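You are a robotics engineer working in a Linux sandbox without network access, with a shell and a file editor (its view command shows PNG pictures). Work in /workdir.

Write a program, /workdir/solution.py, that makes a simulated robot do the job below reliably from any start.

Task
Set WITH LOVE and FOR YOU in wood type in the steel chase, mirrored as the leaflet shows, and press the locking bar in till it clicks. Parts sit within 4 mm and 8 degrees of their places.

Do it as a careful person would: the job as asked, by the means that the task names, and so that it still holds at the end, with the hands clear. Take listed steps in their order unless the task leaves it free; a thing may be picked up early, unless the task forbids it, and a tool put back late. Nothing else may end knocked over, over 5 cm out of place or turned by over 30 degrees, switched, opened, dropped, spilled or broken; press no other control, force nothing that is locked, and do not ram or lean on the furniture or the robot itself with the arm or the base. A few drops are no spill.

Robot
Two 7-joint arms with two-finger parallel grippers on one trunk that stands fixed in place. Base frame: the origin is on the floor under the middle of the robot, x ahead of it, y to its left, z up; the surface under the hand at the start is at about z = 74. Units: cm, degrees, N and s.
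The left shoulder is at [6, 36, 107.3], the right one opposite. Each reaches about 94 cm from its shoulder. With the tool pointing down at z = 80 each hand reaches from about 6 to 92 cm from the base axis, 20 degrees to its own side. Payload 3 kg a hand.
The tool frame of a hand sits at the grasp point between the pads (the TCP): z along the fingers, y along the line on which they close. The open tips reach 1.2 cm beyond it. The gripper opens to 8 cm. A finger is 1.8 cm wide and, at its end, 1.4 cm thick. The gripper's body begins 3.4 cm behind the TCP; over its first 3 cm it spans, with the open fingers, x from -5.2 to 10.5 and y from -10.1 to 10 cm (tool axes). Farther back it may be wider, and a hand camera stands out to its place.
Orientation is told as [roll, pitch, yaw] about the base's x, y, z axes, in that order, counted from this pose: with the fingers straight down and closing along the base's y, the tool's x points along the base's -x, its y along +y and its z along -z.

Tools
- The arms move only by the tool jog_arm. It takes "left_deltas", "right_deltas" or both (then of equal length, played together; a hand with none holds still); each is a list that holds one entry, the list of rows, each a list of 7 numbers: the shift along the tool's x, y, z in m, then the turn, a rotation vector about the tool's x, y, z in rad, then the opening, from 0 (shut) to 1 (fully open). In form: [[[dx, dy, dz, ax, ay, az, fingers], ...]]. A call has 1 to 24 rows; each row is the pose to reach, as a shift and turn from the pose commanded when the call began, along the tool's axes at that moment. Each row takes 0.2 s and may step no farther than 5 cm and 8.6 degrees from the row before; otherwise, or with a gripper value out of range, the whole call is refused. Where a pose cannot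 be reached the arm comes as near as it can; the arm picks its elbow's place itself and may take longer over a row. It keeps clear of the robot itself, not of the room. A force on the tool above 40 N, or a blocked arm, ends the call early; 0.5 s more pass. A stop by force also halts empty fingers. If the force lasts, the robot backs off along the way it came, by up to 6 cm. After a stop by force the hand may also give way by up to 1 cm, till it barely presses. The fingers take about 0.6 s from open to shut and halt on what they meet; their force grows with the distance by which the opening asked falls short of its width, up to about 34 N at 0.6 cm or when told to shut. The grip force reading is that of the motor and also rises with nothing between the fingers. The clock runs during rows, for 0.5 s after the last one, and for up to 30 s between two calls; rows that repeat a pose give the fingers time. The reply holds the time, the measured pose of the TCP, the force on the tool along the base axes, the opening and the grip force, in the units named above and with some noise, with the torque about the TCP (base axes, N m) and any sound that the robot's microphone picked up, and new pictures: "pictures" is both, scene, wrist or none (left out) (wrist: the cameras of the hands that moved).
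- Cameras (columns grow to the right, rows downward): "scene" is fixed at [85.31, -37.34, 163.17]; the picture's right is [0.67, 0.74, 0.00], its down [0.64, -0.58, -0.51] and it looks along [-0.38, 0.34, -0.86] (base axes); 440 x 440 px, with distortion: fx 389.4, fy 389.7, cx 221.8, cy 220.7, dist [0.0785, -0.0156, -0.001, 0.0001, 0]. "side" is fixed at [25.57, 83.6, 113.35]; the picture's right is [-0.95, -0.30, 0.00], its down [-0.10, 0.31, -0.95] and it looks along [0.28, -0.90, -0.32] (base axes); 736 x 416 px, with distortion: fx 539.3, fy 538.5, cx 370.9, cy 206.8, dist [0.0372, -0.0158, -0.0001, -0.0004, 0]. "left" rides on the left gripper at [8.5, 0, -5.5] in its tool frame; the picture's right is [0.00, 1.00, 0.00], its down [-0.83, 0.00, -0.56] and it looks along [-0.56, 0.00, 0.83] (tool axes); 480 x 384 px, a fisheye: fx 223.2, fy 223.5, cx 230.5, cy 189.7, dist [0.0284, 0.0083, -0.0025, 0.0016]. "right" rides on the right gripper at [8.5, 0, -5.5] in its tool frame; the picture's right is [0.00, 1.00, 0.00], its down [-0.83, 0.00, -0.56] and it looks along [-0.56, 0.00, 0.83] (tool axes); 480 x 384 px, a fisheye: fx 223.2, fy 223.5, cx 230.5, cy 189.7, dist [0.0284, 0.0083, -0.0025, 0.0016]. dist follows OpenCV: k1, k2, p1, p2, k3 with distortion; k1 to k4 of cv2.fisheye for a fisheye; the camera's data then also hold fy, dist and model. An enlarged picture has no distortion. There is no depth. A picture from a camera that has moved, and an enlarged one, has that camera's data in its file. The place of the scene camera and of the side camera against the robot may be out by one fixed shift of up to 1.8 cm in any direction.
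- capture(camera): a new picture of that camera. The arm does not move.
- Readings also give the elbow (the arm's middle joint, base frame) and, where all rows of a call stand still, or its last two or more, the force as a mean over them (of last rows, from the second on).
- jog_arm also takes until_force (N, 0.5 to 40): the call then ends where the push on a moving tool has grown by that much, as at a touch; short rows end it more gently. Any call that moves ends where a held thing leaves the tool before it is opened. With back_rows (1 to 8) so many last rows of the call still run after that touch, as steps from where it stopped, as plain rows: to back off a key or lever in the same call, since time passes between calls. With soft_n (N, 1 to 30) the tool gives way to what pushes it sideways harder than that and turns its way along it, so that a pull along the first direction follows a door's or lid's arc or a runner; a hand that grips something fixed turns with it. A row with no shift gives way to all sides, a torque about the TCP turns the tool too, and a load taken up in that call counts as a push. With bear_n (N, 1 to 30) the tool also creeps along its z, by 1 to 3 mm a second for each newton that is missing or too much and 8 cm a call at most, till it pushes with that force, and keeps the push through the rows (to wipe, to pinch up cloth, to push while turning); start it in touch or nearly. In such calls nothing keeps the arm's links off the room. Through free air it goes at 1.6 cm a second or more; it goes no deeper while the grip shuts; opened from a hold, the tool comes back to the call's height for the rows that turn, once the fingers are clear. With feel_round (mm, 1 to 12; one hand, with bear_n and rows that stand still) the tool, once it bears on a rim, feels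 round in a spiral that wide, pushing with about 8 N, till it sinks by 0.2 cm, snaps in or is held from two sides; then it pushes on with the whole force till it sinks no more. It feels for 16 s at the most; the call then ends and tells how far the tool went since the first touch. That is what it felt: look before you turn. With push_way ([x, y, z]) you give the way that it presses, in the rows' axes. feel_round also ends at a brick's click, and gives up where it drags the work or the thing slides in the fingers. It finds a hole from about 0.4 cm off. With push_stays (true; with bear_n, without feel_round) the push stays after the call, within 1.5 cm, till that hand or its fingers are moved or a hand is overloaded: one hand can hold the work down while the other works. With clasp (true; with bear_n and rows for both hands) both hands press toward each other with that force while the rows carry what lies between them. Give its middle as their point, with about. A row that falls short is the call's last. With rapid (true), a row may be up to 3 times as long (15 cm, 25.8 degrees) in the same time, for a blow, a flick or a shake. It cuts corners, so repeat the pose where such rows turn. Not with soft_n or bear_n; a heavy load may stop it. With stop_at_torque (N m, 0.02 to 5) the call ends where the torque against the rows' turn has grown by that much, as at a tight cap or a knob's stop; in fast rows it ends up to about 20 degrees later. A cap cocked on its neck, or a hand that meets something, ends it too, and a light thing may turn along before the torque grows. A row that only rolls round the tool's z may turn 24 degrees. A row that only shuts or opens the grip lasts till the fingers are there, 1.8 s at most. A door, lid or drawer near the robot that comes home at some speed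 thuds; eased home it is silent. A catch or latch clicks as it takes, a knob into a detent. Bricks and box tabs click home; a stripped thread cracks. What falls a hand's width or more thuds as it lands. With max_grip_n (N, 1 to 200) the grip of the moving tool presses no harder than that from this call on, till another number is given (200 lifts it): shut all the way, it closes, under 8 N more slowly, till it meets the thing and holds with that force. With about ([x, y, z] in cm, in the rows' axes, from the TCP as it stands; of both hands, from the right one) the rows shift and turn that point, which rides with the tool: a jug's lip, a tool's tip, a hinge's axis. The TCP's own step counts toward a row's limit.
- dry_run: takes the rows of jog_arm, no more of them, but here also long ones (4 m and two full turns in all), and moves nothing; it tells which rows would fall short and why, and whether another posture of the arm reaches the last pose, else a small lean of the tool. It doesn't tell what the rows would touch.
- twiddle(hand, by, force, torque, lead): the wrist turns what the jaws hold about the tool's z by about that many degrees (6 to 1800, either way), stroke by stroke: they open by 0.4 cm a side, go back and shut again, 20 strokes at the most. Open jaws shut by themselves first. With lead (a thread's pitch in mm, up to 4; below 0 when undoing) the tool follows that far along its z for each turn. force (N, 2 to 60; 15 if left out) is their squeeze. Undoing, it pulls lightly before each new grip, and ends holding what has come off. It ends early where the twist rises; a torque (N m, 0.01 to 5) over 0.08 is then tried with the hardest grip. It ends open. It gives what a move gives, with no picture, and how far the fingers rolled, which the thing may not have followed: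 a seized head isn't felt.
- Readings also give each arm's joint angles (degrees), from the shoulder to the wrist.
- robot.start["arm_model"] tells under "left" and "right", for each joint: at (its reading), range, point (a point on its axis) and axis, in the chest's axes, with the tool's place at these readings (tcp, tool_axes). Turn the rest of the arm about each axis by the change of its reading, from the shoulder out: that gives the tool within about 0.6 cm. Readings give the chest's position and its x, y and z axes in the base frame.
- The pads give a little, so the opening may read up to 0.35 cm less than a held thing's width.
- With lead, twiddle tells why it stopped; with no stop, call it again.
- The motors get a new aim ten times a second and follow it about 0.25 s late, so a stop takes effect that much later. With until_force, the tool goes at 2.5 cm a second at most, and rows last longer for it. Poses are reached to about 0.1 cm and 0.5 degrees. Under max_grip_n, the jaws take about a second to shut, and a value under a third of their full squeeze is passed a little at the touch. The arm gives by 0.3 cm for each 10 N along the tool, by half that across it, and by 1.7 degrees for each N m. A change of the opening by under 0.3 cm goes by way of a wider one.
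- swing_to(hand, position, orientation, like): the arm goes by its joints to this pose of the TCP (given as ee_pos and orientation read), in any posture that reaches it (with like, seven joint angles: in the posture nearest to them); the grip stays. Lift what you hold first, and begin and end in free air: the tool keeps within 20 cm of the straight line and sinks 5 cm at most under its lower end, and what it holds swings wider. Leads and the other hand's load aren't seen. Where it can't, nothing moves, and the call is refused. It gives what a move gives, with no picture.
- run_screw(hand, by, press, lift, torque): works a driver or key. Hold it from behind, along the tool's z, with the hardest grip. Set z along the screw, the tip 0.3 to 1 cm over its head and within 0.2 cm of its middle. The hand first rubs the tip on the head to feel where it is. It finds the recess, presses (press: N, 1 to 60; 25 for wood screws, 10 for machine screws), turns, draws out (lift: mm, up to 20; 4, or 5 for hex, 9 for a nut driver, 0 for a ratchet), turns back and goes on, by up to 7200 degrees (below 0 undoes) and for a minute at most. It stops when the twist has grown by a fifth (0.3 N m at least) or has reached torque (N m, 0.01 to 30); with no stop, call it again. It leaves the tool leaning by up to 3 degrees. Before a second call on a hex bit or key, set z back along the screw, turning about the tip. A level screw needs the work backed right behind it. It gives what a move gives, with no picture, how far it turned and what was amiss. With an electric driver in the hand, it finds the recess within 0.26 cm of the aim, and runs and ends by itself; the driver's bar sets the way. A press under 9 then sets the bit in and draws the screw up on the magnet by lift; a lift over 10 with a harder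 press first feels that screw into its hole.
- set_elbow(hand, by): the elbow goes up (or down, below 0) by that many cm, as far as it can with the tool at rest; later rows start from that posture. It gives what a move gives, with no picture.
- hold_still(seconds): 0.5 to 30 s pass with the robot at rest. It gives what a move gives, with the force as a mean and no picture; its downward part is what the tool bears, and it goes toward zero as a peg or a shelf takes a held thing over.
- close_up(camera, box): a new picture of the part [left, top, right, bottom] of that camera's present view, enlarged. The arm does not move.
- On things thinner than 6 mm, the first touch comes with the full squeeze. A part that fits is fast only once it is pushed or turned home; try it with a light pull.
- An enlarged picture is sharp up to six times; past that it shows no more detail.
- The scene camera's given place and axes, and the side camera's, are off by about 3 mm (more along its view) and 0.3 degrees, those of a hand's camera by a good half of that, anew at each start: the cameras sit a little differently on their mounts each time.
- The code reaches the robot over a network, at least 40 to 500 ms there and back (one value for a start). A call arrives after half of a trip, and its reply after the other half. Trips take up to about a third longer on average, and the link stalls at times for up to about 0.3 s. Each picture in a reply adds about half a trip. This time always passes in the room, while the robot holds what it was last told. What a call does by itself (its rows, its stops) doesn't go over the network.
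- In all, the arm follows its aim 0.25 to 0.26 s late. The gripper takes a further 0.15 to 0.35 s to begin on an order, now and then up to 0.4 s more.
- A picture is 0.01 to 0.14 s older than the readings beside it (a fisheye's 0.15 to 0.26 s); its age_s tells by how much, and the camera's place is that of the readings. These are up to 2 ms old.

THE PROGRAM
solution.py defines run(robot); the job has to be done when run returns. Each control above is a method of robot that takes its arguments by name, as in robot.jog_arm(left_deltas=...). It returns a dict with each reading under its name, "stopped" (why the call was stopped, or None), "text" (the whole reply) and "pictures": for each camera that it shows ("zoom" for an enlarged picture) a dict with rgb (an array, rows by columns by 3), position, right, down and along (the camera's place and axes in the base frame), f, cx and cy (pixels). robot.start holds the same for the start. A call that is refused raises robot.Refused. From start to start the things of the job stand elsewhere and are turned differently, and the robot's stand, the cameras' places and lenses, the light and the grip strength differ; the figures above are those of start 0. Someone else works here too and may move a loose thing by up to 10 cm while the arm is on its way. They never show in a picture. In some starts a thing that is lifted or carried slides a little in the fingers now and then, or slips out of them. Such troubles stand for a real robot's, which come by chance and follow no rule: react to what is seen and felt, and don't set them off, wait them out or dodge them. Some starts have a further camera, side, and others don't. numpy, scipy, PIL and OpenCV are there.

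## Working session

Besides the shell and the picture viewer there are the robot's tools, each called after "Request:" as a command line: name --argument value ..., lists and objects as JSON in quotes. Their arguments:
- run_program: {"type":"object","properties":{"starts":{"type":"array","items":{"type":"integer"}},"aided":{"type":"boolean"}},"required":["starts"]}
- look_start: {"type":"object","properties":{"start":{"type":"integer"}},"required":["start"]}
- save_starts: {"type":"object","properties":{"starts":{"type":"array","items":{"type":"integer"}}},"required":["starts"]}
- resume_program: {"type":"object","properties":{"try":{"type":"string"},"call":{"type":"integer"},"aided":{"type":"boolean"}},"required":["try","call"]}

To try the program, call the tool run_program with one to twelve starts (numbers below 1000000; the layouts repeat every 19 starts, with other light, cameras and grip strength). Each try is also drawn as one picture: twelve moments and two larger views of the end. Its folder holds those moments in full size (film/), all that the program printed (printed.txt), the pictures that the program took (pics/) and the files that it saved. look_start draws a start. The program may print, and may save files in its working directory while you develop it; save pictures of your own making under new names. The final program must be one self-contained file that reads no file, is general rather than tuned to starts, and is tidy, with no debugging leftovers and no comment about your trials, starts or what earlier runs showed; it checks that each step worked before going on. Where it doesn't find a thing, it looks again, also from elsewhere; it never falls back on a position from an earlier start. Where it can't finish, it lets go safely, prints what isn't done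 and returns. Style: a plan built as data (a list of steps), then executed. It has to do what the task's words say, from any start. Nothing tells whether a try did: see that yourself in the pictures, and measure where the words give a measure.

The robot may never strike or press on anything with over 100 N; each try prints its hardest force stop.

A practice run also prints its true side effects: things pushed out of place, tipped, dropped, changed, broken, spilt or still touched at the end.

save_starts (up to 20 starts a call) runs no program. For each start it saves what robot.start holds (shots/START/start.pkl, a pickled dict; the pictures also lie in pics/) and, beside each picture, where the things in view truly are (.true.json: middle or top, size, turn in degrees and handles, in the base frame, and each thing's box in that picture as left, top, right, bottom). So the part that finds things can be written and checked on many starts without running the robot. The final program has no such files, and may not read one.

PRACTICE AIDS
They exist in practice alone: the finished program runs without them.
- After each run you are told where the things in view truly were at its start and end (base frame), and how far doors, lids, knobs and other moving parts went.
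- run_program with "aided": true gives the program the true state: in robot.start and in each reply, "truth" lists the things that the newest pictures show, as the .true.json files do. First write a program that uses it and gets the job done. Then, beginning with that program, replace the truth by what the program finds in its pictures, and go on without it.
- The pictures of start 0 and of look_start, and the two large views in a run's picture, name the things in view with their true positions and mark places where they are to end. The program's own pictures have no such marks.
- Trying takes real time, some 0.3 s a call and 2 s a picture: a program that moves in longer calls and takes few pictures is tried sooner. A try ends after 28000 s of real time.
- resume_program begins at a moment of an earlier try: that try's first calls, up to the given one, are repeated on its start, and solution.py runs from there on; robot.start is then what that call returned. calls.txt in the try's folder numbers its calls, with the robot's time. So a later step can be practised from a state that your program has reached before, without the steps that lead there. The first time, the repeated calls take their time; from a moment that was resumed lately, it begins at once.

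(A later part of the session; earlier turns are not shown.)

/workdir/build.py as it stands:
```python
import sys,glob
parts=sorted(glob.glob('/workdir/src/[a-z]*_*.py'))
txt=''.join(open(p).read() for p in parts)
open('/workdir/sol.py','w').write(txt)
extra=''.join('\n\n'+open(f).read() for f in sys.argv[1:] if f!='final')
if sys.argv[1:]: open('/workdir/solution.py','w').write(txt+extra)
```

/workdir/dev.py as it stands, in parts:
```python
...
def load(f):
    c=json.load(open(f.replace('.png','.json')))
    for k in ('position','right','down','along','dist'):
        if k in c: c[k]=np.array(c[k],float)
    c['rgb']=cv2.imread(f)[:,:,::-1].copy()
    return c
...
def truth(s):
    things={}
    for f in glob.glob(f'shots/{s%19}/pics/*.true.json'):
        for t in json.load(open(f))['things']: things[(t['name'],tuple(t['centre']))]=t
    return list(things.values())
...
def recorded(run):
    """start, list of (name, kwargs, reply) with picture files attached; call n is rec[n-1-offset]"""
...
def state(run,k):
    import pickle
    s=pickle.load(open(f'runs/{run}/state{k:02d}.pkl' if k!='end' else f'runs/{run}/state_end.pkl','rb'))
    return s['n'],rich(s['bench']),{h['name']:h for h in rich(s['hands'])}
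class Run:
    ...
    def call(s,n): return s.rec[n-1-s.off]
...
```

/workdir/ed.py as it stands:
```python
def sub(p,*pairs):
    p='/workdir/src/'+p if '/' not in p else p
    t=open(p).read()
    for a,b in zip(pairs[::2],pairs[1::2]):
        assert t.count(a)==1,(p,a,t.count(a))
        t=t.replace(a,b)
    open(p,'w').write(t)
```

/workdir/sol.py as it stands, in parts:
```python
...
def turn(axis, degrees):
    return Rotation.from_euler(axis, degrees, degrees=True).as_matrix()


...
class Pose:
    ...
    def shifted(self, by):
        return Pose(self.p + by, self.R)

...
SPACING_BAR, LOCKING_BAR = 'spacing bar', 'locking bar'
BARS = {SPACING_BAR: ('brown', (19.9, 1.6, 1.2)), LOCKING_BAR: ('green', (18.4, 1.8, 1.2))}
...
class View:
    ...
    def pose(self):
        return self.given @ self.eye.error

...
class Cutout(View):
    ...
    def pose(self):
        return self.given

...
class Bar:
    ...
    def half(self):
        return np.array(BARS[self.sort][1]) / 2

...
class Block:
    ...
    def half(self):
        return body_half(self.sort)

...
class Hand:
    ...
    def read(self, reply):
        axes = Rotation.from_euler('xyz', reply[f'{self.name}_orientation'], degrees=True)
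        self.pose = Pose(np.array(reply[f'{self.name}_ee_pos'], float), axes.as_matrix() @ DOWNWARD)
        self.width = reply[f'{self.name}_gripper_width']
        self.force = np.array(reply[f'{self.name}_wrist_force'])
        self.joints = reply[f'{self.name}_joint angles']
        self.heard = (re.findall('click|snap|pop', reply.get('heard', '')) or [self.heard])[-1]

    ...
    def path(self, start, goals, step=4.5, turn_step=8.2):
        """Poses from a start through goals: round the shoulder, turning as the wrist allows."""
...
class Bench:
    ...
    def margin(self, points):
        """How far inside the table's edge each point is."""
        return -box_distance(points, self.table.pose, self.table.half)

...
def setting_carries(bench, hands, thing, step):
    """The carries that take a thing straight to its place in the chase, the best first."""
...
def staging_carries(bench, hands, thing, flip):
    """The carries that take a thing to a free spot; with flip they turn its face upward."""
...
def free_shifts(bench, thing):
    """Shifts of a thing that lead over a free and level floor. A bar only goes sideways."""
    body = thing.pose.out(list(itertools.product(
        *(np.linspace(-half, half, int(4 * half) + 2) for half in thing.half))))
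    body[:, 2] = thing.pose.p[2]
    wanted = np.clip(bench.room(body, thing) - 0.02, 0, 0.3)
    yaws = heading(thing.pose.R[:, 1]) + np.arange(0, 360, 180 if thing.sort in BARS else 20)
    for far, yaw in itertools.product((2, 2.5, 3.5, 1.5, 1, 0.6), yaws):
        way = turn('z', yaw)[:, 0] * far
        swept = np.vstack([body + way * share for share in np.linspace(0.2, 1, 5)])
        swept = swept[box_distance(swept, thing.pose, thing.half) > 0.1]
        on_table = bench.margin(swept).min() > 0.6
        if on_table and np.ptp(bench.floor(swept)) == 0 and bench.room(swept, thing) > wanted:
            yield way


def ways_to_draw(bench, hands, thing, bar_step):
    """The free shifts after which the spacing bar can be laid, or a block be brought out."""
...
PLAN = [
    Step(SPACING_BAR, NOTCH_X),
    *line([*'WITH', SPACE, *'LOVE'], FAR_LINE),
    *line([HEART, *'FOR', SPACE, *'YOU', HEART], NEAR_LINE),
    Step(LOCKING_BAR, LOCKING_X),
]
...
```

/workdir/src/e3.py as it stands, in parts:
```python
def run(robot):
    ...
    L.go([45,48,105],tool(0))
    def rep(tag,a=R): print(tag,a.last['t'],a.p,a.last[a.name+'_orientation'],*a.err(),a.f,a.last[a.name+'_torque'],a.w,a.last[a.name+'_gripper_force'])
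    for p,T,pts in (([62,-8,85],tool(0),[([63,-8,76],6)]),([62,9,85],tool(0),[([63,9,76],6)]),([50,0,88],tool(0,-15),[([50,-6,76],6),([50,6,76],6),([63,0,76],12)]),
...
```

```bash
cd /workdir && cat > w/e.py <<'EOF'
from ed import sub
sub('j_ways.py', "on_table = bench.margin(swept).min() > 0.6", "on_table = bench.margin(thing.pose.p + way) > thing.half[1] + 0.5")
EOF
PYTHONPATH=. python3 w/e.py && python3 build.py
cat > t82.py <<'EOF'
"""Monte Carlo over all layouts: is there a way to take every part, given errors in what is measured?"""
from dev import *
from sol import *
import copy, collections
rng=np.random.default_rng(1)
for run in sys.argv[1:]:
    st,rec=recorded(run); n,B0,H=state(run,0)
    class Rb: start=st
    hands=[Hand(Rb,n) for n in ('left','right')]
    s=int(run.split('start')[1]); T=[t for t in truth(s) if 'spacing' in t['name']][0]
    res=collections.Counter()
    for i in range(14):
        B=copy.deepcopy(B0); bar=[t for t in B.things if t.sort==SPACING_BAR][0]
        B.mat.pose=B.mat.pose.shifted(np.r_[rng.uniform(-.3,.3,2),0]); B.table.pose=B.table.pose.shifted((rng.uniform(-.35,.35),0,0))
        B.leaflet.pose=B.leaflet.pose.shifted(np.r_[rng.uniform(-.7,.7,2),0])
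        for t in B.things: t.pose=t.pose.shifted(np.r_[rng.uniform(-.2,.2,2)*(2 if t.sort in BARS else 1),0])
        bar.pose=Pose(np.r_[np.array(T['centre'][:2])+rng.uniform(-.15,.15,2),bar.pose.p[2]],turn('z',rng.uniform(-.5,.5))@bar.pose.R)
        ws=[]
        for k in range(4):
            if any(setting_carries(B,hands,bar,PLAN[0])): break
            w=next(ways_to_draw(B,hands,bar,PLAN[0]),None)
            if w is None: ws.append('FAIL'); break
            ws.append(round(float(w[0]),1)); bar.pose=Pose(bar.pose.p+w*rng.uniform(.7,1),turn('z',rng.uniform(-2,2))@bar.pose.R)
        if ws: res[tuple(ws)]+=1
        B.things.remove(bar)
        for step in PLAN[1:]:
            t=next((t for t in B.things if t.sort==step.sort),None)
            if not t: continue
            if not (any(setting_carries(B,hands,t,step)) or any(staging_carries(B,hands,t,False)) or any(staging_carries(B,hands,t,True))): res['no '+t.sort]+=1
            B.things.remove(t)
    print(run,'layout',s%19,dict(res),flush=True)
EOF
export OMP_NUM_THREADS=1; (timeout 560 python3 t82.py $(for s in 319 320 321 322 323 324 325 326 327 328; do echo 030_start$s; done) > w/c1.txt 2>&1 &  timeout 560 python3 t82.py 030_start329 030_start330 $(for s in 312 313 314 315 316 317 318; do echo 027_start$s; done) > w/c2.txt 2>&1; wait); cat w/c1.txt w/c2.txt
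```

```text
030_start319 layout 15 {}
030_start320 layout 16 {(-2.0,): 14}
030_start321 layout 17 {}
030_start322 layout 18 {}
030_start323 layout 0 {'no I': 13}
030_start324 layout 1 {}
030_start325 layout 2 {}
030_start326 layout 3 {}
030_start327 layout 4 {(-2.0,): 9, (-2.0, -1.0): 5}
030_start328 layout 5 {}
030_start329 layout 6 {}
030_start330 layout 7 {}
027_start312 layout 8 {}
027_start313 layout 9 {}
027_start314 layout 10 {}
027_start315 layout 11 {}
027_start316 layout 12 {}
027_start317 layout 13 {}
027_start318 layout 14 {}
```

```bash
cd /workdir && grep -h '!!' runs/030_start3{19,20,21,22,23,24,25,26,28,29,30}/log.txt | cut -c1-120; n=$(grep -n "does not reach" runs/030_start329/log.txt | head -1 | cut -d: -f1); sed -n "$((n-6)),$((n+1))p" runs/030_start329/log.txt | cut -c1-210; grep -c "snap\|click" runs/030_start3*/log.txt | tr '\n' ' '; python3 - <<'EOF'
import pickle,glob
for d in sorted(glob.glob('runs/030_*')):
    st,rec=pickle.load(open(d+'/rec.pkl','rb'))
    print(d[-3:],[(i+1,str(r[2]['stopped'])[11:17]) for i,r in enumerate(rec) if 'left the tool' in str(r[2].get('stopped'))],[ (i+1,r[2]['heard']) for i,r in enumerate(rec) if r[2].get('heard')])
EOF
```

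```text
[ 456  779.1] !! the O slipped out of the fingers
[ 962 1647.8] !! the U slipped out of the fingers
[ 492  611.2] !! the heart is not where it was
[ 290  361.2] !! the H is not where it was
[ 254  352.1] !! the I is not where it was
[ 378  475.6] !! the O slipped out of the fingers
[ 528  701.3] !! the right arm does not reach where it was sent
[ 178  221.2] !! the spacing bar slipped out of the fingers
[1148 1551.9] !! the heart has slid in the fingers
[ 519  682.9] > stage V@[ 28.48 -20.1   75.06] tilt0 yaw42.4
[ 520  682.9]  > pick right V@[ 28.48 -20.1   75.06] tilt0 yaw42.4 take [ 28.48 -20.1   76.41] yaw-47.6 lean0.0 roll-0.0 open3.8 leave [ 43.89 -27.43  77.3 ] yaw-200.0 lean0.0 roll-0.0
[ 521  687.5]   > confirm right V@[ 28.48 -20.1   75.06] tilt0 yaw42.4
[ 522  687.5]   = True V@[ 28.42 -20.1   75.06] tilt0 yaw43.3 in chase [-19.92 -20.62  -1.04] mf 0.07
[ 523  687.5]     dry right hand would fall short: row 8, 9, 10 (row 8: joint 7 at its end (1 is at the shoulder); short by 0.4 cm and 41.0 degrees; another posture of the arm reaches the last pose)
[ 526  693.5] > pick right V@[ 28.42 -20.1   75.06] tilt0 yaw43.3 take [ 28.38 -20.14  76.6 ] yaw-136.7 lean0.0 roll0.0 open4.1 leave [49.65  6.83 77.8 ] yaw-269.9 lean-0.0 roll-0.0
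[ 528  701.3] ! pick the right arm does not reach where it was sent
[ 528  701.3] !! the right arm does not reach where it was sent
runs/030_start319/log.txt:1 runs/030_start320/log.txt:1 runs/030_start321/log.txt:1 runs/030_start322/log.txt:1 runs/030_start323/log.txt:1 runs/030_start324/log.txt:1 runs/030_start325/log.txt:1 runs/030_start326/log.txt:1 runs/030_start327/log.txt:0 runs/030_start328/log.txt:1 runs/030_start329/log.txt:1 runs/030_start330/log.txt:1 319 [(455, 'row 9 '), (961, 'row 18')] [(1167, 'snap')]
320 [] [(932, 'snap')]
321 [] [(981, 'snap')]
322 [] [(1026, 'snap')]
323 [] [(1159, 'snap')]
324 [] [(1054, 'snap')]
325 [] [(1170, 'snap')]
326 [(377, 'row 10')] [(971, 'snap'), (974, 'pop')]
327 [] []
328 [] [(1041, 'snap')]
329 [] [(1092, 'snap')]
330 [(179, 'row 1 ')] [(1345, 'snap')]
```

```bash
cd /workdir && grep -l "pop" runs/*/log.txt; for r in $(grep -l "pop" runs/*/log.txt); do echo $r; grep "SOUND" $r | cut -c1-160; done; python3 - <<'EOF'
from dev import *
np.set_printoptions(precision=2, suppress=True, linewidth=200)
for run,a in (('030_start326',971),('030_start325',1170),('030_start321',981)):
    R=Run(run); print(run)
    for n in range(a-4,a+7):
        name,kw,rep=R.call(n)
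        if name!='jog_arm': continue
        h='left' if 'left_deltas' in kw else 'right'
        print(n,{k:v for k,v in kw.items() if 'deltas' not in k},len(kw[h+'_deltas'][0]),round(kw[h+'_deltas'][0][-1][6]*8,2),rep['t'],rep[h+'_ee_pos'],rep[h+'_orientation'],rep[h+'_gripper_width'],rep[h+'_wrist_force'],rep.get('heard'),(rep.get('stopped') or '')[:20])
EOF
```

```text
runs/011_start2/log.txt
runs/015_start28/log.txt
runs/016_start21/log.txt
runs/018_start102/log.txt
runs/023_start209/log.txt
runs/030_start326/log.txt
runs/011_start2/log.txt
[1532 2203.0] SOUND ['heard: snap']
[1533 2204.7]  SOUND ['heard: pop']
runs/015_start28/log.txt
[1273 1663.3] SOUND ['heard: snap']
[1274 1664.2] SOUND ['heard: pop']
[1275 1666.4] SOUND ['heard: snap']
[1276 1667.9] SOUND ['heard: pop']
[1277 1669.3] SOUND ['heard: snap']
[1278 1671.0] SOUND ['heard: pop']
runs/016_start21/log.txt
[1057 1403.2] SOUND ['heard: snap']
[1060 1407.0] SOUND ['heard: pop']
runs/018_start102/log.txt
[1546 1841.8] SOUND ['heard: snap']
[1550 1846.8] SOUND ['heard: pop']
runs/023_start209/log.txt
[1823 2746.0] SOUND ['heard: snap']
[1824 2747.0] SOUND ['heard: pop']
[1825 2749.4] SOUND ['heard: snap']
runs/030_start326/log.txt
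[ 971 1227.6] SOUND ['heard: snap']
[ 974 1232.1] SOUND ['heard: pop']
030_start326
967 {} 2 0.0 1220.1 [51.84, 0.54, 79.24] [0.0, -0.2, 0.2] 1.51 [0.4, 0.5, -1.3] None 
968 {} 2 0.0 1221.1 [51.84, 0.54, 79.24] [0.0, -0.2, 0.2] 1.51 [1.0, 0.8, -1.5] None 
969 {'until_force': 3.0} 15 0.0 1224.6 [51.92, 0.51, 78.11] [0.0, -0.2, -0.2] 1.51 [2.2, -0.5, -0.7] None stopped in row 14 (l
970 {} 1 0.0 1225.4 [51.9, 0.49, 78.11] [0.0, -0.2, -0.2] 1.51 [3.2, -0.5, -0.5] None 
971 {'bear_n': 15} 8 0.0 1227.6 [52.03, 0.46, 78.0] [-0.1, -0.4, -0.2] 1.51 [1.7, 3.5, 15.1] snap 
972 {'bear_n': 3} 4 0.0 1229.1 [52.01, 0.46, 78.0] [-0.1, -0.3, -0.2] 1.51 [5.0, -0.3, 1.8] None 
973 {} 1 1.11 1230.8 [52.01, 0.46, 78.0] [-0.1, -0.2, -0.2] 1.56 [0.8, -0.4, -0.1] None 
974 {} 1 3.5 1232.1 [52.01, 0.47, 78.0] [-0.1, -0.2, -0.2] 3.54 [-0.1, 0.3, 0.2] pop 
975 {} 5 3.5 1233.7 [51.81, 0.5, 79.82] [-0.1, -0.2, -0.2] 3.54 [0.3, -0.1, 0.2] None 
976 {} 2 3.5 1234.7 [51.81, 0.56, 83.75] [-0.1, -0.2, -0.2] 3.54 [0.7, 0.4, -0.1] None 
030_start325
1166 {} 2 0.0 1646.0 [56.83, -4.4, 79.13] [-0.2, -0.3, -0.5] 1.53 [0.5, -0.1, -0.4] None 
1167 {} 2 0.0 1647.1 [56.84, -4.4, 79.21] [0.1, -0.2, -0.1] 1.53 [0.7, 0.6, -1.7] None 
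1168 {'until_force': 3.0} 15 0.0 1651.0 [56.77, -4.56, 78.06] [0.0, -0.2, -0.1] 1.53 [-0.3, 0.2, 0.7] None stopped in row 15 (l
1169 {} 1 0.0 1651.9 [56.77, -4.56, 78.06] [0.0, -0.2, -0.1] 1.53 [0.1, 0.4, 0.7] None 
1170 {'bear_n': 15} 8 0.0 1654.3 [56.93, -4.52, 77.94] [-0.1, -0.5, -0.1] 1.53 [-0.9, 3.6, 15.7] snap 
1171 {'bear_n': 3} 4 0.0 1655.8 [56.93, -4.52, 77.94] [-0.1, -0.4, -0.1] 1.53 [4.1, -0.1, 1.3] None 
1172 {} 1 1.13 1657.6 [56.93, -4.52, 77.94] [-0.1, -0.4, -0.1] 1.54 [0.2, -0.2, 0.4] None 
1173 {} 1 3.5 1659.0 [56.93, -4.52, 77.94] [-0.1, -0.4, -0.1] 3.51 [0.0, 0.3, -0.1] None 
1174 {} 5 3.5 1660.7 [56.75, -4.61, 79.8] [-0.1, -0.4, -0.1] 3.51 [1.0, -0.3, 0.3] None 
1175 {} 2 3.5 1661.8 [56.9, -4.39, 83.82] [0.2, -0.4, -0.2] 3.51 [0.5, 0.4, 0.7] None 
1176 {} 15 3.5 1665.6 [37.0, 52.06, 103.28] [0.1, 0.1, 0.0] 3.51 [0.1, 0.5, -0.1] None 
030_start321
977 {} 2 0.0 1253.1 [51.92, 0.61, 79.2] [0.2, -0.4, -0.3] 1.5 [-0.8, 0.0, -1.0] None 
978 {} 2 0.0 1254.2 [51.92, 0.61, 79.2] [0.2, -0.4, -0.3] 1.5 [-0.3, 0.3, -0.4] None 
979 {'until_force': 3.0} 15 0.0 1257.2 [51.88, 0.47, 78.29] [0.2, -0.5, -0.3] 1.5 [1.7, 0.6, -1.1] None stopped in row 12 (r
980 {} 1 0.0 1258.0 [51.88, 0.47, 78.3] [0.2, -0.5, -0.3] 1.5 [2.8, 0.7, -1.5] None 
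981 {'bear_n': 7} 6 0.0 1259.9 [52.0, 0.52, 77.97] [0.0, -0.1, 0.2] 1.5 [2.0, -3.5, 7.0] snap 
982 {'bear_n': 3} 4 0.0 1261.3 [52.0, 0.53, 77.97] [0.0, -0.1, 0.2] 1.5 [3.6, -1.8, 2.8] None 
983 {} 1 1.1 1263.1 [52.0, 0.53, 77.97] [0.0, -0.1, 0.2] 1.5 [0.4, 0.0, -0.2] None 
984 {} 1 3.5 1264.3 [52.0, 0.52, 77.97] [0.0, -0.1, 0.2] 3.51 [-0.6, -0.2, -0.5] None 
985 {} 5 3.5 1266.0 [51.89, 0.6, 79.85] [0.0, -0.1, 0.2] 3.51 [-0.2, 0.6, 0.1] None 
986 {} 2 3.5 1267.0 [51.84, 0.54, 83.94] [0.0, -0.1, 0.1] 3.51 [-0.1, -0.2, -0.4] None 
987 {} 14 3.5 1270.5 [36.85, -52.29, 103.45] [0.0, -0.1, 0.2] 3.51 [0.0, 0.4, 0.3] None 
```

View /workdir/runs/030_start326/film.png

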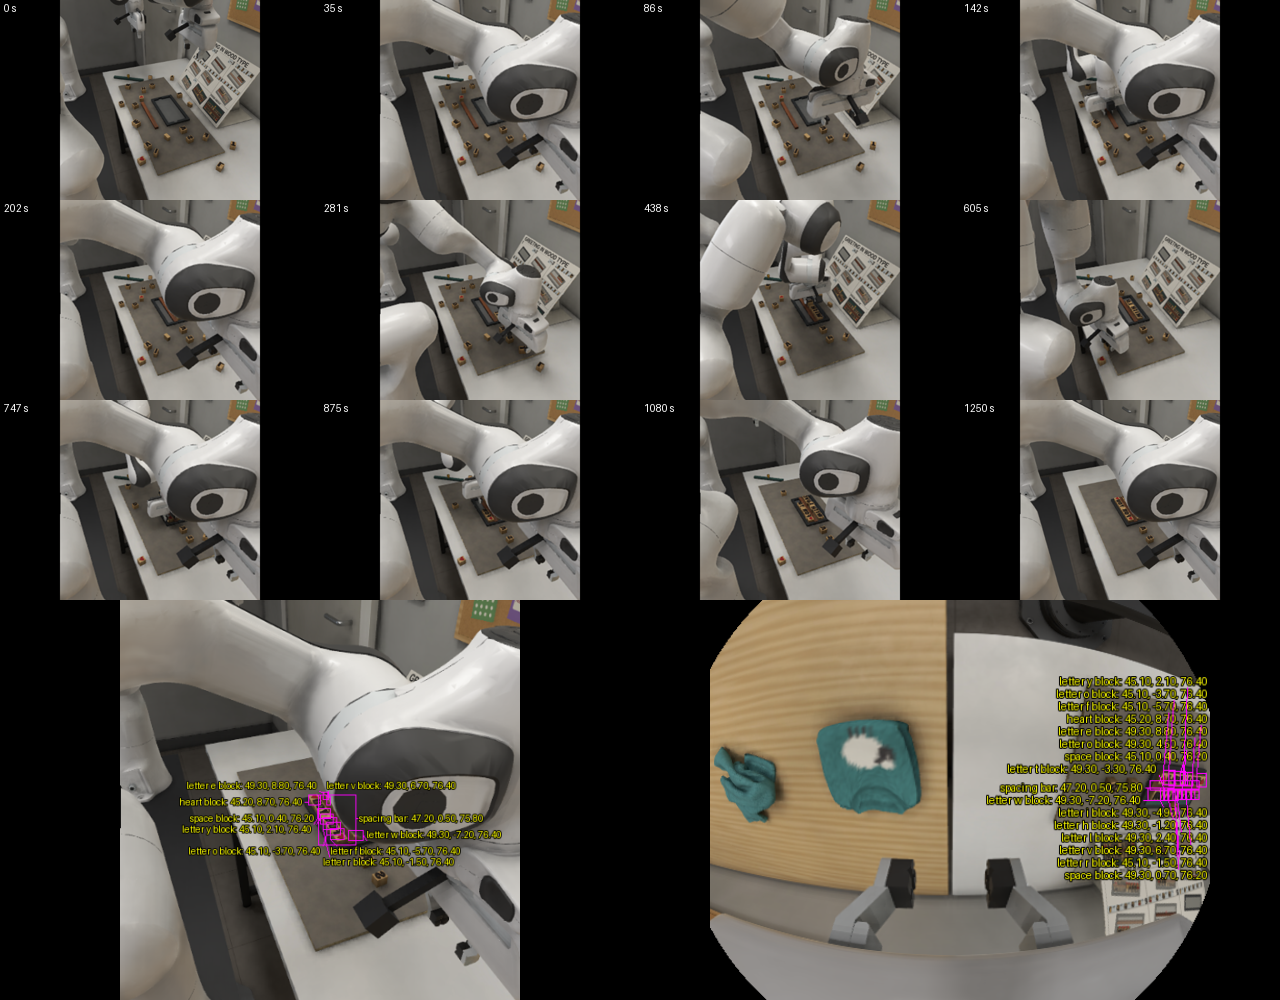

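```bash
cd /workdir && python3 - <<'EOF'
from dev import *
import pickle
for run,a,b in (('011_start2',1531,1535),('015_start28',1272,1280),('016_start21',1056,1062),('018_start102',1545,1552),('023_start209',1822,1829)):
    st,rec=pickle.load(open(f'runs/{run}/rec.pkl','rb')); print(run)
    for n in range(a,b+1):
        name,kw,rep=rec[n-1]
        if name!='jog_arm': continue
        h='left' if 'left_deltas' in kw else 'right'
        print(n,{k:v for k,v in kw.items() if 'deltas' not in k},len(kw[h+'_deltas'][0]),round(kw[h+'_deltas'][0][-1][6]*8,2),rep['t'],rep[h+'_ee_pos'],rep[h+'_orientation'],rep[h+'_gripper_width'],rep[h+'_wrist_force'],rep[h+'_torque'],rep.get('heard') or '',(rep.get('stopped') or '')[:20])
EOF
grep -l "heard: snap" runs/*/log.txt | wc -l; grep -n "heard\|snap\|pop" runs/026_start300/calls.txt | head -3
```

```text
011_start2
1531 {'bear_n': 20} 10 0.0 2200.2 [56.47, -4.68, 77.96] [0.5, -14.4, -1.1] 1.52 [-2.3, 1.1, 19.7] [0.01, 0.18, 0.0]  
1532 {'bear_n': 30} 10 0.0 2203.0 [56.73, -4.6, 77.81] [0.3, -14.5, -1.1] 1.51 [-1.1, 2.0, 29.9] [-0.16, 0.48, -0.27] snap 
1533 {} 5 0.0 2204.7 [56.66, -4.8, 80.51] [0.4, -14.5, -0.6] 1.51 [0.0, 0.1, -1.1] [0.01, 0.03, 0.03] pop 
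1534 {} 5 0.0 2206.4 [40.72, -5.36, 82.68] [0.2, -14.4, -0.5] 1.51 [0.0, 0.2, -1.0] [-0.02, 0.02, 0.0]  
1535 {} 2 0.0 2207.5 [40.6, -5.63, 80.36] [0.2, -14.5, -0.5] 1.51 [-0.2, 0.1, -2.3] [0.02, -0.01, 0.02]  
015_start28
1272 {} 2 0.0 1659.6 [56.79, 0.4, 79.1] [0.1, -0.2, 0.1] 1.48 [0.3, 0.9, -1.1] [0.0, 0.03, -0.01]  
1273 {'until_force': 3.0} 15 0.0 1663.3 [56.84, 0.49, 77.86] [-0.1, -0.5, -0.1] 1.48 [0.5, 0.7, -0.3] [0.01, -0.12, -0.07] snap stopped in row 15 (r
1274 {} 1 0.0 1664.2 [56.81, 0.48, 77.87] [0.0, -0.4, 0.1] 1.48 [-0.3, -0.3, 0.0] [0.0, 0.01, -0.03] pop 
1275 {'bear_n': 15} 8 0.0 1666.4 [56.85, 0.5, 77.83] [0.1, -0.6, 0.0] 1.48 [-3.9, -1.4, 12.2] [0.0, 0.01, -0.04] snap 
1276 {'bear_n': 3} 4 0.0 1667.9 [56.82, 0.44, 77.82] [0.0, -0.4, 0.1] 1.48 [0.8, 0.8, 2.4] [-0.04, 0.01, 0.01] pop 
1277 {} 1 1.08 1669.3 [56.84, 0.49, 77.83] [0.0, -0.5, 0.0] 1.56 [2.7, 1.7, 1.5] [0.03, -0.03, 0.02] snap 
1278 {} 1 3.5 1671.0 [56.84, 0.49, 77.82] [0.0, -0.5, 0.0] 3.51 [-0.4, 0.6, -0.8] [0.02, 0.01, -0.06] pop 
1279 {} 5 3.5 1672.7 [56.74, 0.51, 79.65] [0.0, -0.5, 0.0] 3.51 [0.7, -0.4, 0.0] [-0.01, -0.02, 0.01]  
1280 {} 2 3.5 1673.7 [56.77, 0.38, 83.67] [0.0, -0.5, 0.0] 3.51 [-0.9, 0.7, 0.1] [0.01, -0.01, 0.0]  
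016_start21
1056 {} 1 0.0 1400.9 [56.99, -4.47, 78.05] [0.0, -0.3, 0.4] 1.53 [1.9, -0.1, 0.5] [0.02, -0.02, -0.02]  
1057 {'bear_n': 15} 8 0.0 1403.2 [57.07, -4.5, 77.91] [-0.1, -0.4, 0.4] 1.53 [-1.6, 2.0, 13.8] [0.01, 0.04, -0.03] snap 
1058 {'bear_n': 3} 4 0.0 1404.6 [57.07, -4.5, 77.91] [0.0, -0.4, 0.4] 1.53 [2.1, 0.5, 1.4] [0.0, -0.04, -0.02]  
1059 {} 1 1.13 1406.0 [57.07, -4.5, 77.92] [-0.1, -0.4, 0.4] 1.55 [2.8, -0.2, 3.0] [0.06, -0.02, -0.01]  
1060 {} 1 3.5 1407.0 [56.93, -4.5, 77.76] [-0.1, -0.4, -0.1] 3.54 [-0.1, -0.4, 0.1] [0.02, -0.03, 0.04] pop 
1061 {} 5 3.5 1408.7 [56.96, -4.51, 79.75] [-0.1, -0.4, -0.1] 3.54 [0.3, 0.1, -0.1] [0.02, -0.02, 0.03]  
1062 {} 2 3.5 1409.7 [57.0, -4.62, 83.79] [-0.1, -0.5, -0.1] 3.54 [0.1, -0.1, 0.2] [0.0, 0.0, -0.03]  
018_start102
1545 {} 2 0.0 1838.2 [66.87, 0.41, 79.24] [0.1, -0.6, -0.2] 1.49 [1.6, 0.1, -0.8] [-0.03, -0.06, 0.11]  
1546 {'until_force': 3.0} 15 0.0 1841.8 [67.01, 0.46, 77.99] [-0.1, -0.4, -0.4] 1.49 [3.2, 1.3, -0.2] [0.06, 0.04, 0.05] snap stopped in row 15 (l
1547 {} 1 0.0 1842.6 [67.01, 0.46, 77.99] [-0.1, -0.4, -0.4] 1.49 [2.3, 1.2, -0.5] [0.12, -0.03, 0.09]  
1548 {'bear_n': 3} 4 0.0 1843.9 [66.98, 0.46, 77.98] [-0.2, -0.5, -0.4] 1.49 [0.5, 2.6, 3.3] [0.1, 0.02, 0.02]  
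1549 {} 1 1.09 1845.6 [66.99, 0.46, 77.95] [-0.2, -0.4, -0.4] 1.48 [-0.1, 0.6, 0.3] [0.04, -0.06, 0.09]  
1550 {} 1 3.5 1846.8 [66.99, 0.46, 77.95] [-0.2, -0.4, -0.4] 3.51 [-0.9, -0.3, 0.5] [0.03, -0.03, 0.02] pop 
1551 {} 5 3.5 1848.4 [66.95, 0.46, 79.8] [-0.2, -0.4, -0.4] 3.51 [0.9, -0.5, 0.3] [0.0, -0.01, -0.02]  
1552 {} 2 3.5 1849.3 [66.94, 0.51, 83.79] [-0.2, -0.5, -0.4] 3.51 [-0.5, -0.5, -0.8] [-0.01, 0.04, 0.02]  
023_start209
1822 {} 2 0.0 2742.2 [66.92, 0.46, 79.25] [0.0, -0.2, -0.4] 1.47 [-0.1, -0.1, -0.6] [0.04, 0.0, -0.03]  
1823 {'until_force': 3.0} 15 0.0 2746.0 [67.07, 0.52, 78.0] [-0.3, -0.3, -0.4] 1.47 [1.5, 0.1, -0.8] [0.07, 0.05, 0.01] snap stopped in row 15 (l
1824 {} 1 0.0 2747.0 [66.96, 0.55, 78.13] [-0.4, -0.4, -0.5] 1.47 [0.7, 0.3, 0.0] [0.01, 0.03, 0.02] pop 
1825 {'bear_n': 15} 8 0.0 2749.4 [67.01, 0.5, 78.0] [-0.4, -0.4, -0.5] 1.47 [-5.2, 3.9, 13.5] [0.08, 0.07, 0.0] snap 
1826 {'bear_n': 3} 4 0.0 2751.0 [67.02, 0.5, 78.0] [-0.4, -0.4, -0.5] 1.47 [-0.3, 0.9, 3.4] [0.05, -0.02, 0.02]  
1827 {} 1 1.07 2752.5 [67.01, 0.5, 78.0] [-0.4, -0.4, -0.5] 1.54 [2.6, 1.6, 1.6] [0.02, -0.02, 0.04]  
1828 {} 1 3.5 2754.1 [67.0, 0.5, 77.98] [-0.4, -0.4, -0.5] 3.55 [-0.5, 0.3, 0.1] [-0.01, 0.01, -0.04]  
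1829 {} 5 3.5 2755.9 [67.0, 0.53, 79.87] [-0.4, -0.4, -0.5] 3.55 [-0.1, 0.3, -0.4] [0.0, -0.04, -0.01]  
63
```

```bash
cd /workdir && ls w/*.png | head -40; ls -d runs/*/pics 2>/dev/null | wc -l; ls runs/*/pics/* 2>/dev/null | wc -l; ls start0/pics shots/0/pics
```

```text
w/206.png
w/210.png
w/a.png
w/b.png
w/b0.png
w/b1.png
w/b2.png
w/b3.png
w/b4.png
w/b5.png
w/b6.png
w/b7.png
w/b8.png
w/b9.png
w/m.png
1
2
shots/0/pics:
000_left.json
000_left.png
000_left.true.json
000_right.json
000_right.png
000_right.true.json
000_scene.json
000_scene.png
000_scene.true.json
000_side.json
000_side.png
000_side.true.json

start0/pics:
000_left.json
000_left.png
000_right.json
000_right.png
000_scene.json
000_scene.png
000_side.json
000_side.png
```

```bash
cd /workdir && cat > t83.py <<'EOF'
from dev import *
import pickle,os,re
np.set_printoptions(precision=1, suppress=True, linewidth=200)
for d in sorted(glob.glob('runs/0[123]*')):
    if d[5:8]<'015' or not os.path.exists(d+'/rec.pkl'): continue
    st,rec=pickle.load(open(d+'/rec.pkl','rb'))
    S=[(i,r[2]['heard']) for i,r in enumerate(rec) if re.search('snap|pop',r[2].get('heard') or '')]
    if not S: continue
    i=S[0][0]; kw=rec[i][1]; h='left' if 'left_deltas' in kw else 'right'
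    j=next((j for j in range(i,len(rec)) if rec[j][1].get('bear_n')==3),None)
    if j is None: continue
    f=lambda k: np.array(rec[k][2][h+'_wrist_force'])
    p=np.array(rec[j][2][h+'_ee_pos']); rel=(p[:2]-(48.3+3.65,0.5)+2.5)%5-2.5
    print(d[5:].replace('start',''),h[0],'POP' if S[-1][1]=='pop' else '   ','at',kw.get('bear_n','feel'),'rel %.2f %.2f z %.2f yaw %.1f'%(*rel,p[2],rec[j][2][h+'_orientation'][2]),'F',f(j),f(j+1),'w',rec[j][2][h+'_gripper_width'],rec[j+1][2][h+'_gripper_width'],'g',rec[j][2][h+'_gripper_force'],rec[j+1][2][h+'_gripper_force'])
EOF
python3 t83.py | sed 's/  */ /g'
```

```text
015_28 r POP at feel rel -0.13 -0.06 z 77.82 yaw 0.1 F [0.8 0.8 2.4] [2.7 1.7 1.5] w 1.48 1.56 g 31.7 20.0
015_38 r at 22 rel 0.01 0.09 z 77.64 yaw -0.4 F [ 4.6 -1.1 1.5] [-0.7 -0.2 -0.4] w 1.52 1.52 g 19.8 19.7
016_11 r at feel rel 0.13 0.02 z 77.91 yaw 0.3 F [ 2.6 -2.5 3. ] [ 0.6 -0.3 0.3] w 1.49 1.49 g 37.4 38.4
016_20 r at feel rel 0.09 -0.02 z 77.95 yaw 0.0 F [-1.1 -0.1 1.5] [-1.1 -0.7 3. ] w 1.52 1.52 g 22.5 13.5
016_21 l POP at 15 rel 0.12 0.00 z 77.91 yaw 0.4 F [2.1 0.5 1.4] [ 2.8 -0.2 3. ] w 1.53 1.55 g 20.9 12.9
016_23 r at 7 rel -0.08 0.07 z 78.00 yaw 0.2 F [ 2.9 -2.8 1.2] [ 0.6 -0.1 -0.2] w 1.53 1.54 g 31.7 17.2
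017_12 l at feel rel -0.06 0.04 z 77.91 yaw 0.5 F [ 3.1 -0.2 1.2] [-0.3 0. 1.4] w 1.52 1.54 g 31.6 19.6
017_13 r at feel rel 0.08 0.05 z 77.87 yaw 0.1 F [ 2.3 -2.2 4.4] [ 0.2 0.3 -0.6] w 1.52 1.55 g 35.1 21.8
017_14 l at feel rel -0.01 0.04 z 77.96 yaw 0.2 F [0.2 2.2 2.9] [-0.4 0.1 -0.1] w 1.49 1.52 g 39.1 20.5
017_15 r at 15 rel 0.12 0.03 z 77.90 yaw 0.0 F [-0.8 -0.4 1.9] [ 0.8 -0.7 0.5] w 1.53 1.53 g 28.8 17.6
017_16 r at feel rel -0.10 0.02 z 77.97 yaw -0.3 F [ 0. -1.3 3. ] [-0.7 0.1 2.1] w 1.52 1.52 g 23.2 14.3
017_17 r at 15 rel -0.02 0.01 z 78.01 yaw 0.0 F [ 4.1 -0.4 3.2] [-0.8 -0.3 0.9] w 1.47 1.52 g 39.3 24.2
017_18 r at feel rel -0.05 -0.03 z 77.91 yaw 0.0 F [ 1.8 -0.7 2.2] [ 2.2 -0.8 2.3] w 1.53 1.52 g 27.7 14.4
017_43 l at 15 rel -0.01 0.05 z 77.92 yaw 0.0 F [ 4.2 -2. 2.5] [ 0.2 0. -0.5] w 1.51 1.53 g 41.6 25.9
017_45 l at 15 rel 0.09 0.03 z 77.92 yaw 0.4 F [ 3.4 -1.6 1.4] [ 2.4 -1.3 1.9] w 1.49 1.51 g 38.0 23.4
017_46 r at 7 rel 0.06 0.00 z 77.96 yaw 0.2 F [ 2.4 -0.4 3.5] [ 0.4 -0.1 0.3] w 1.51 1.54 g 34.9 22.0
018_100 l at feel rel 0.04 -0.01 z 77.77 yaw -0.3 F [1.3 0.9 4.2] [0.4 0. 0.4] w 1.51 1.53 g 40.5 20.7
018_101 r at feel rel -0.11 -0.01 z 77.92 yaw -0.4 F [ 1.9 -0.7 1.9] [ 2.2 -0.2 2.2] w 1.49 1.52 g 37.3 22.4
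018_102 l POP at feel rel 0.03 -0.04 z 77.98 yaw -0.4 F [0.5 2.6 3.3] [-0.1 0.6 0.3] w 1.49 1.48 g 37.9 24.1
018_103 r at 7 rel 0.15 0.04 z 78.29 yaw -4.7 F [ 2.4 -3. 2.2] [-0.3 0.6 -0.4] w 1.52 1.51 g 30.9 16.2
018_104 l at feel rel 0.11 0.04 z 77.95 yaw 0.3 F [1.4 1.1 3.7] [0.3 0. 0.3] w 1.53 1.54 g 21.4 10.7
018_105 r at 15 rel 0.08 -0.01 z 77.98 yaw 0.1 F [1.4 2.5 2.2] [0.8 3.2 2.3] w 1.52 1.55 g 32.7 20.5
018_106 r at feel rel 0.07 0.01 z 77.99 yaw -0.3 F [0.7 0.8 3. ] [1.3 0.2 0. ] w 1.51 1.52 g 31.0 19.5
019_110 r at feel rel -2.14 0.15 z 78.01 yaw -4.6 F [-0.6 -2.3 2.1] [-0.5 -0.9 3.1] w 1.5 1.54 g 37.8 23.5
019_111 r at feel rel 0.23 -0.01 z 78.01 yaw 0.0 F [-0.9 -1.5 2.5] [ 0.4 -0.1 2.4] w 1.52 1.53 g 33.4 17.8
019_112 r at feel rel 0.08 -0.01 z 78.16 yaw 0.2 F [-1. -0.3 2. ] [-0.1 -0.6 3.1] w 1.49 1.51 g 44.1 27.1
019_114 l at feel rel -0.06 0.03 z 77.94 yaw -0.1 F [-0.7 0.6 2.1] [0.2 1.7 2.8] w 1.49 1.54 g 25.5 15.8
019_115 r at feel rel 0.02 0.00 z 77.94 yaw -0.6 F [-1.8 -0.2 2.2] [-0.4 -0.5 3.1] w 1.51 1.52 g 33.0 17.1
019_116 l at feel rel 0.09 0.03 z 77.96 yaw 0.2 F [0.2 0.5 2.1] [0. 0.8 2.5] w 1.5 1.55 g 23.3 14.4
022_200 r at 7 rel 0.18 0.03 z 77.96 yaw 0.2 F [4.9 1.2 3. ] [ 0.1 0. -0.5] w 1.48 1.53 g 33.3 17.2
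022_201 r at 15 rel 0.04 -0.04 z 77.87 yaw 0.1 F [3.7 3. 2.3] [-0.9 -0.3 0.2] w 1.52 1.54 g 29.4 17.6
022_202 l at feel rel -0.02 0.08 z 78.02 yaw 0.4 F [-2. 1.6 4.1] [-0.2 -0.1 -0.5] w 1.5 1.53 g 43.8 27.0
022_203 r at feel rel -0.02 -0.07 z 77.92 yaw -0.2 F [-0.3 -0.8 2. ] [ 0.7 -0.9 2.1] w 1.53 1.49 g 25.5 16.3
022_204 l at feel rel 0.09 -0.02 z 77.95 yaw -0.6 F [2.3 1.3 2. ] [1.6 2.2 2.4] w 1.47 1.54 g 30.2 19.2
022_205 r at feel rel 0.00 0.02 z 78.24 yaw 0.5 F [ 0.3 -1.4 3.6] [ 0.8 -1.2 2.9] w 1.49 1.51 g 33.1 20.5
023_207 l at feel rel 0.11 -0.01 z 77.98 yaw 0.2 F [4. 1.1 3.1] [4.4 0.2 1.4] w 1.48 1.51 g 27.9 14.4
023_208 r at feel rel 0.00 -0.01 z 77.98 yaw 0.3 F [-0.7 -1.2 2.8] [-0.5 -0.3 3.1] w 1.5 1.5 g 20.9 21.5
023_209 l at feel rel 0.07 0.00 z 78.00 yaw -0.5 F [-0.3 0.9 3.4] [2.6 1.6 1.6] w 1.47 1.54 g 35.0 21.1
023_211 r at 15 rel 0.07 -0.02 z 77.89 yaw -0.1 F [2.9 0.5 2.2] [2.4 0.9 2. ] w 1.54 1.55 g 20.3 12.5
023_212 r at feel rel -0.18 -0.05 z 78.02 yaw -0.5 F [ 3.4 -1.3 1.9] [ 2.6 -0.8 2. ] w 1.49 1.51 g 34.2 17.9
023_213 r at 15 rel 0.11 0.05 z 77.93 yaw -0.2 F [ 4.8 -1. 3.5] [ 0.1 -0.5 1. ] w 1.48 1.5 g 38.3 23.5
027_306 l at 7 rel 0.03 -0.01 z 77.89 yaw -0.2 F [ 4.9 -0.9 -0.2] [-0.2 0.1 -0.2] w 1.5 1.51 g 41.1 25.2
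027_312 r at feel rel -0.02 0.02 z 77.92 yaw 0.1 F [ 2.3 -3.4 3.1] [-0.7 0.3 0.4] w 1.52 1.5 g 32.8 20.2
027_313 r at 7 rel -0.06 0.04 z 77.83 yaw 0.0 F [3.6 1.6 3.1] [-0.2 1. 0. ] w 1.52 1.53 g 29.9 18.6
027_314 r at feel rel 0.08 -0.02 z 77.94 yaw 0.0 F [ 2.4 -0.7 2.6] [ 0.4 0.5 -0.7] w 1.46 1.53 g 40.9 25.6
027_315 r at feel rel 0.06 -0.01 z 77.97 yaw -0.6 F [ 3.4 -0.3 1.4] [ 2. -1.1 1.7] w 1.5 1.53 g 39.7 20.9
027_316 l at feel rel 0.06 0.00 z 77.99 yaw 0.3 F [ 2.3 -0.4 1.6] [4.2 0.1 1.4] w 1.51 1.53 g 29.2 15.5
027_317 r at feel rel -0.04 0.04 z 77.84 yaw -0.5 F [ 1.6 -1.9 2.5] [ 0.4 0.3 -1.2] w 1.48 1.51 g 40.8 25.5
027_318 l at feel rel 0.08 0.09 z 77.91 yaw 0.0 F [ 0. -0.1 2.9] [-0.1 0.9 2.4] w 1.53 1.53 g 25.0 15.8
030_319 r at 15 rel -0.02 0.00 z 77.92 yaw -0.1 F [3.5 0.5 1.5] [ 0.7 -0.9 0.2] w 1.46 1.54 g 32.2 20.1
030_320 r at feel rel 0.11 0.00 z 77.97 yaw 0.3 F [2.6 0.1 2.2] [2. 0.1 2.9] w 1.49 1.54 g 21.3 12.3
030_321 r at 7 rel 0.05 0.03 z 77.97 yaw 0.2 F [ 3.6 -1.8 2.8] [ 0.4 0. -0.2] w 1.5 1.5 g 28.9 15.1
030_322 r at 4 rel -0.03 0.02 z 78.14 yaw 0.0 F [ 4.3 -1.9 3.1] [-0.2 -1.1 0.1] w 1.49 1.51 g 36.8 23.3
030_323 l at feel rel 0.02 0.04 z 77.89 yaw 0.5 F [-1.9 2.5 3.4] [-1.2 -0.5 0.7] w 1.52 1.55 g 24.9 12.7
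030_324 r at 15 rel 0.07 -0.03 z 77.99 yaw -0.1 F [ 4.7 -1.3 2.3] [0.1 0. 0.7] w 1.51 1.51 g 31.4 19.5
030_325 l at 15 rel -0.02 -0.02 z 77.94 yaw -0.1 F [ 4.1 -0.1 1.3] [ 0.2 -0.2 0.4] w 1.53 1.54 g 28.9 15.0
030_326 l POP at 15 rel 0.06 -0.04 z 78.00 yaw -0.2 F [ 5. -0.3 1.8] [ 0.8 -0.4 -0.1] w 1.51 1.56 g 42.6 22.9
030_328 l at 15 rel 0.03 -0.02 z 77.92 yaw -0.2 F [3. 0.1 2.6] [ 0.1 0.3 -0.9] w 1.49 1.52 g 38.0 20.1
030_329 r at 7 rel 0.10 0.04 z 77.93 yaw -0.4 F [ 3.9 -1.8 3.8] [0.3 0.5 0.2] w 1.52 1.52 g 26.2 16.6
030_330 l at 15 rel 0.02 0.07 z 77.93 yaw 0.0 F [ 4.5 -1.2 2. ] [-0.3 -0.2 0.1] w 1.5 1.53 g 38.0 23.9
```

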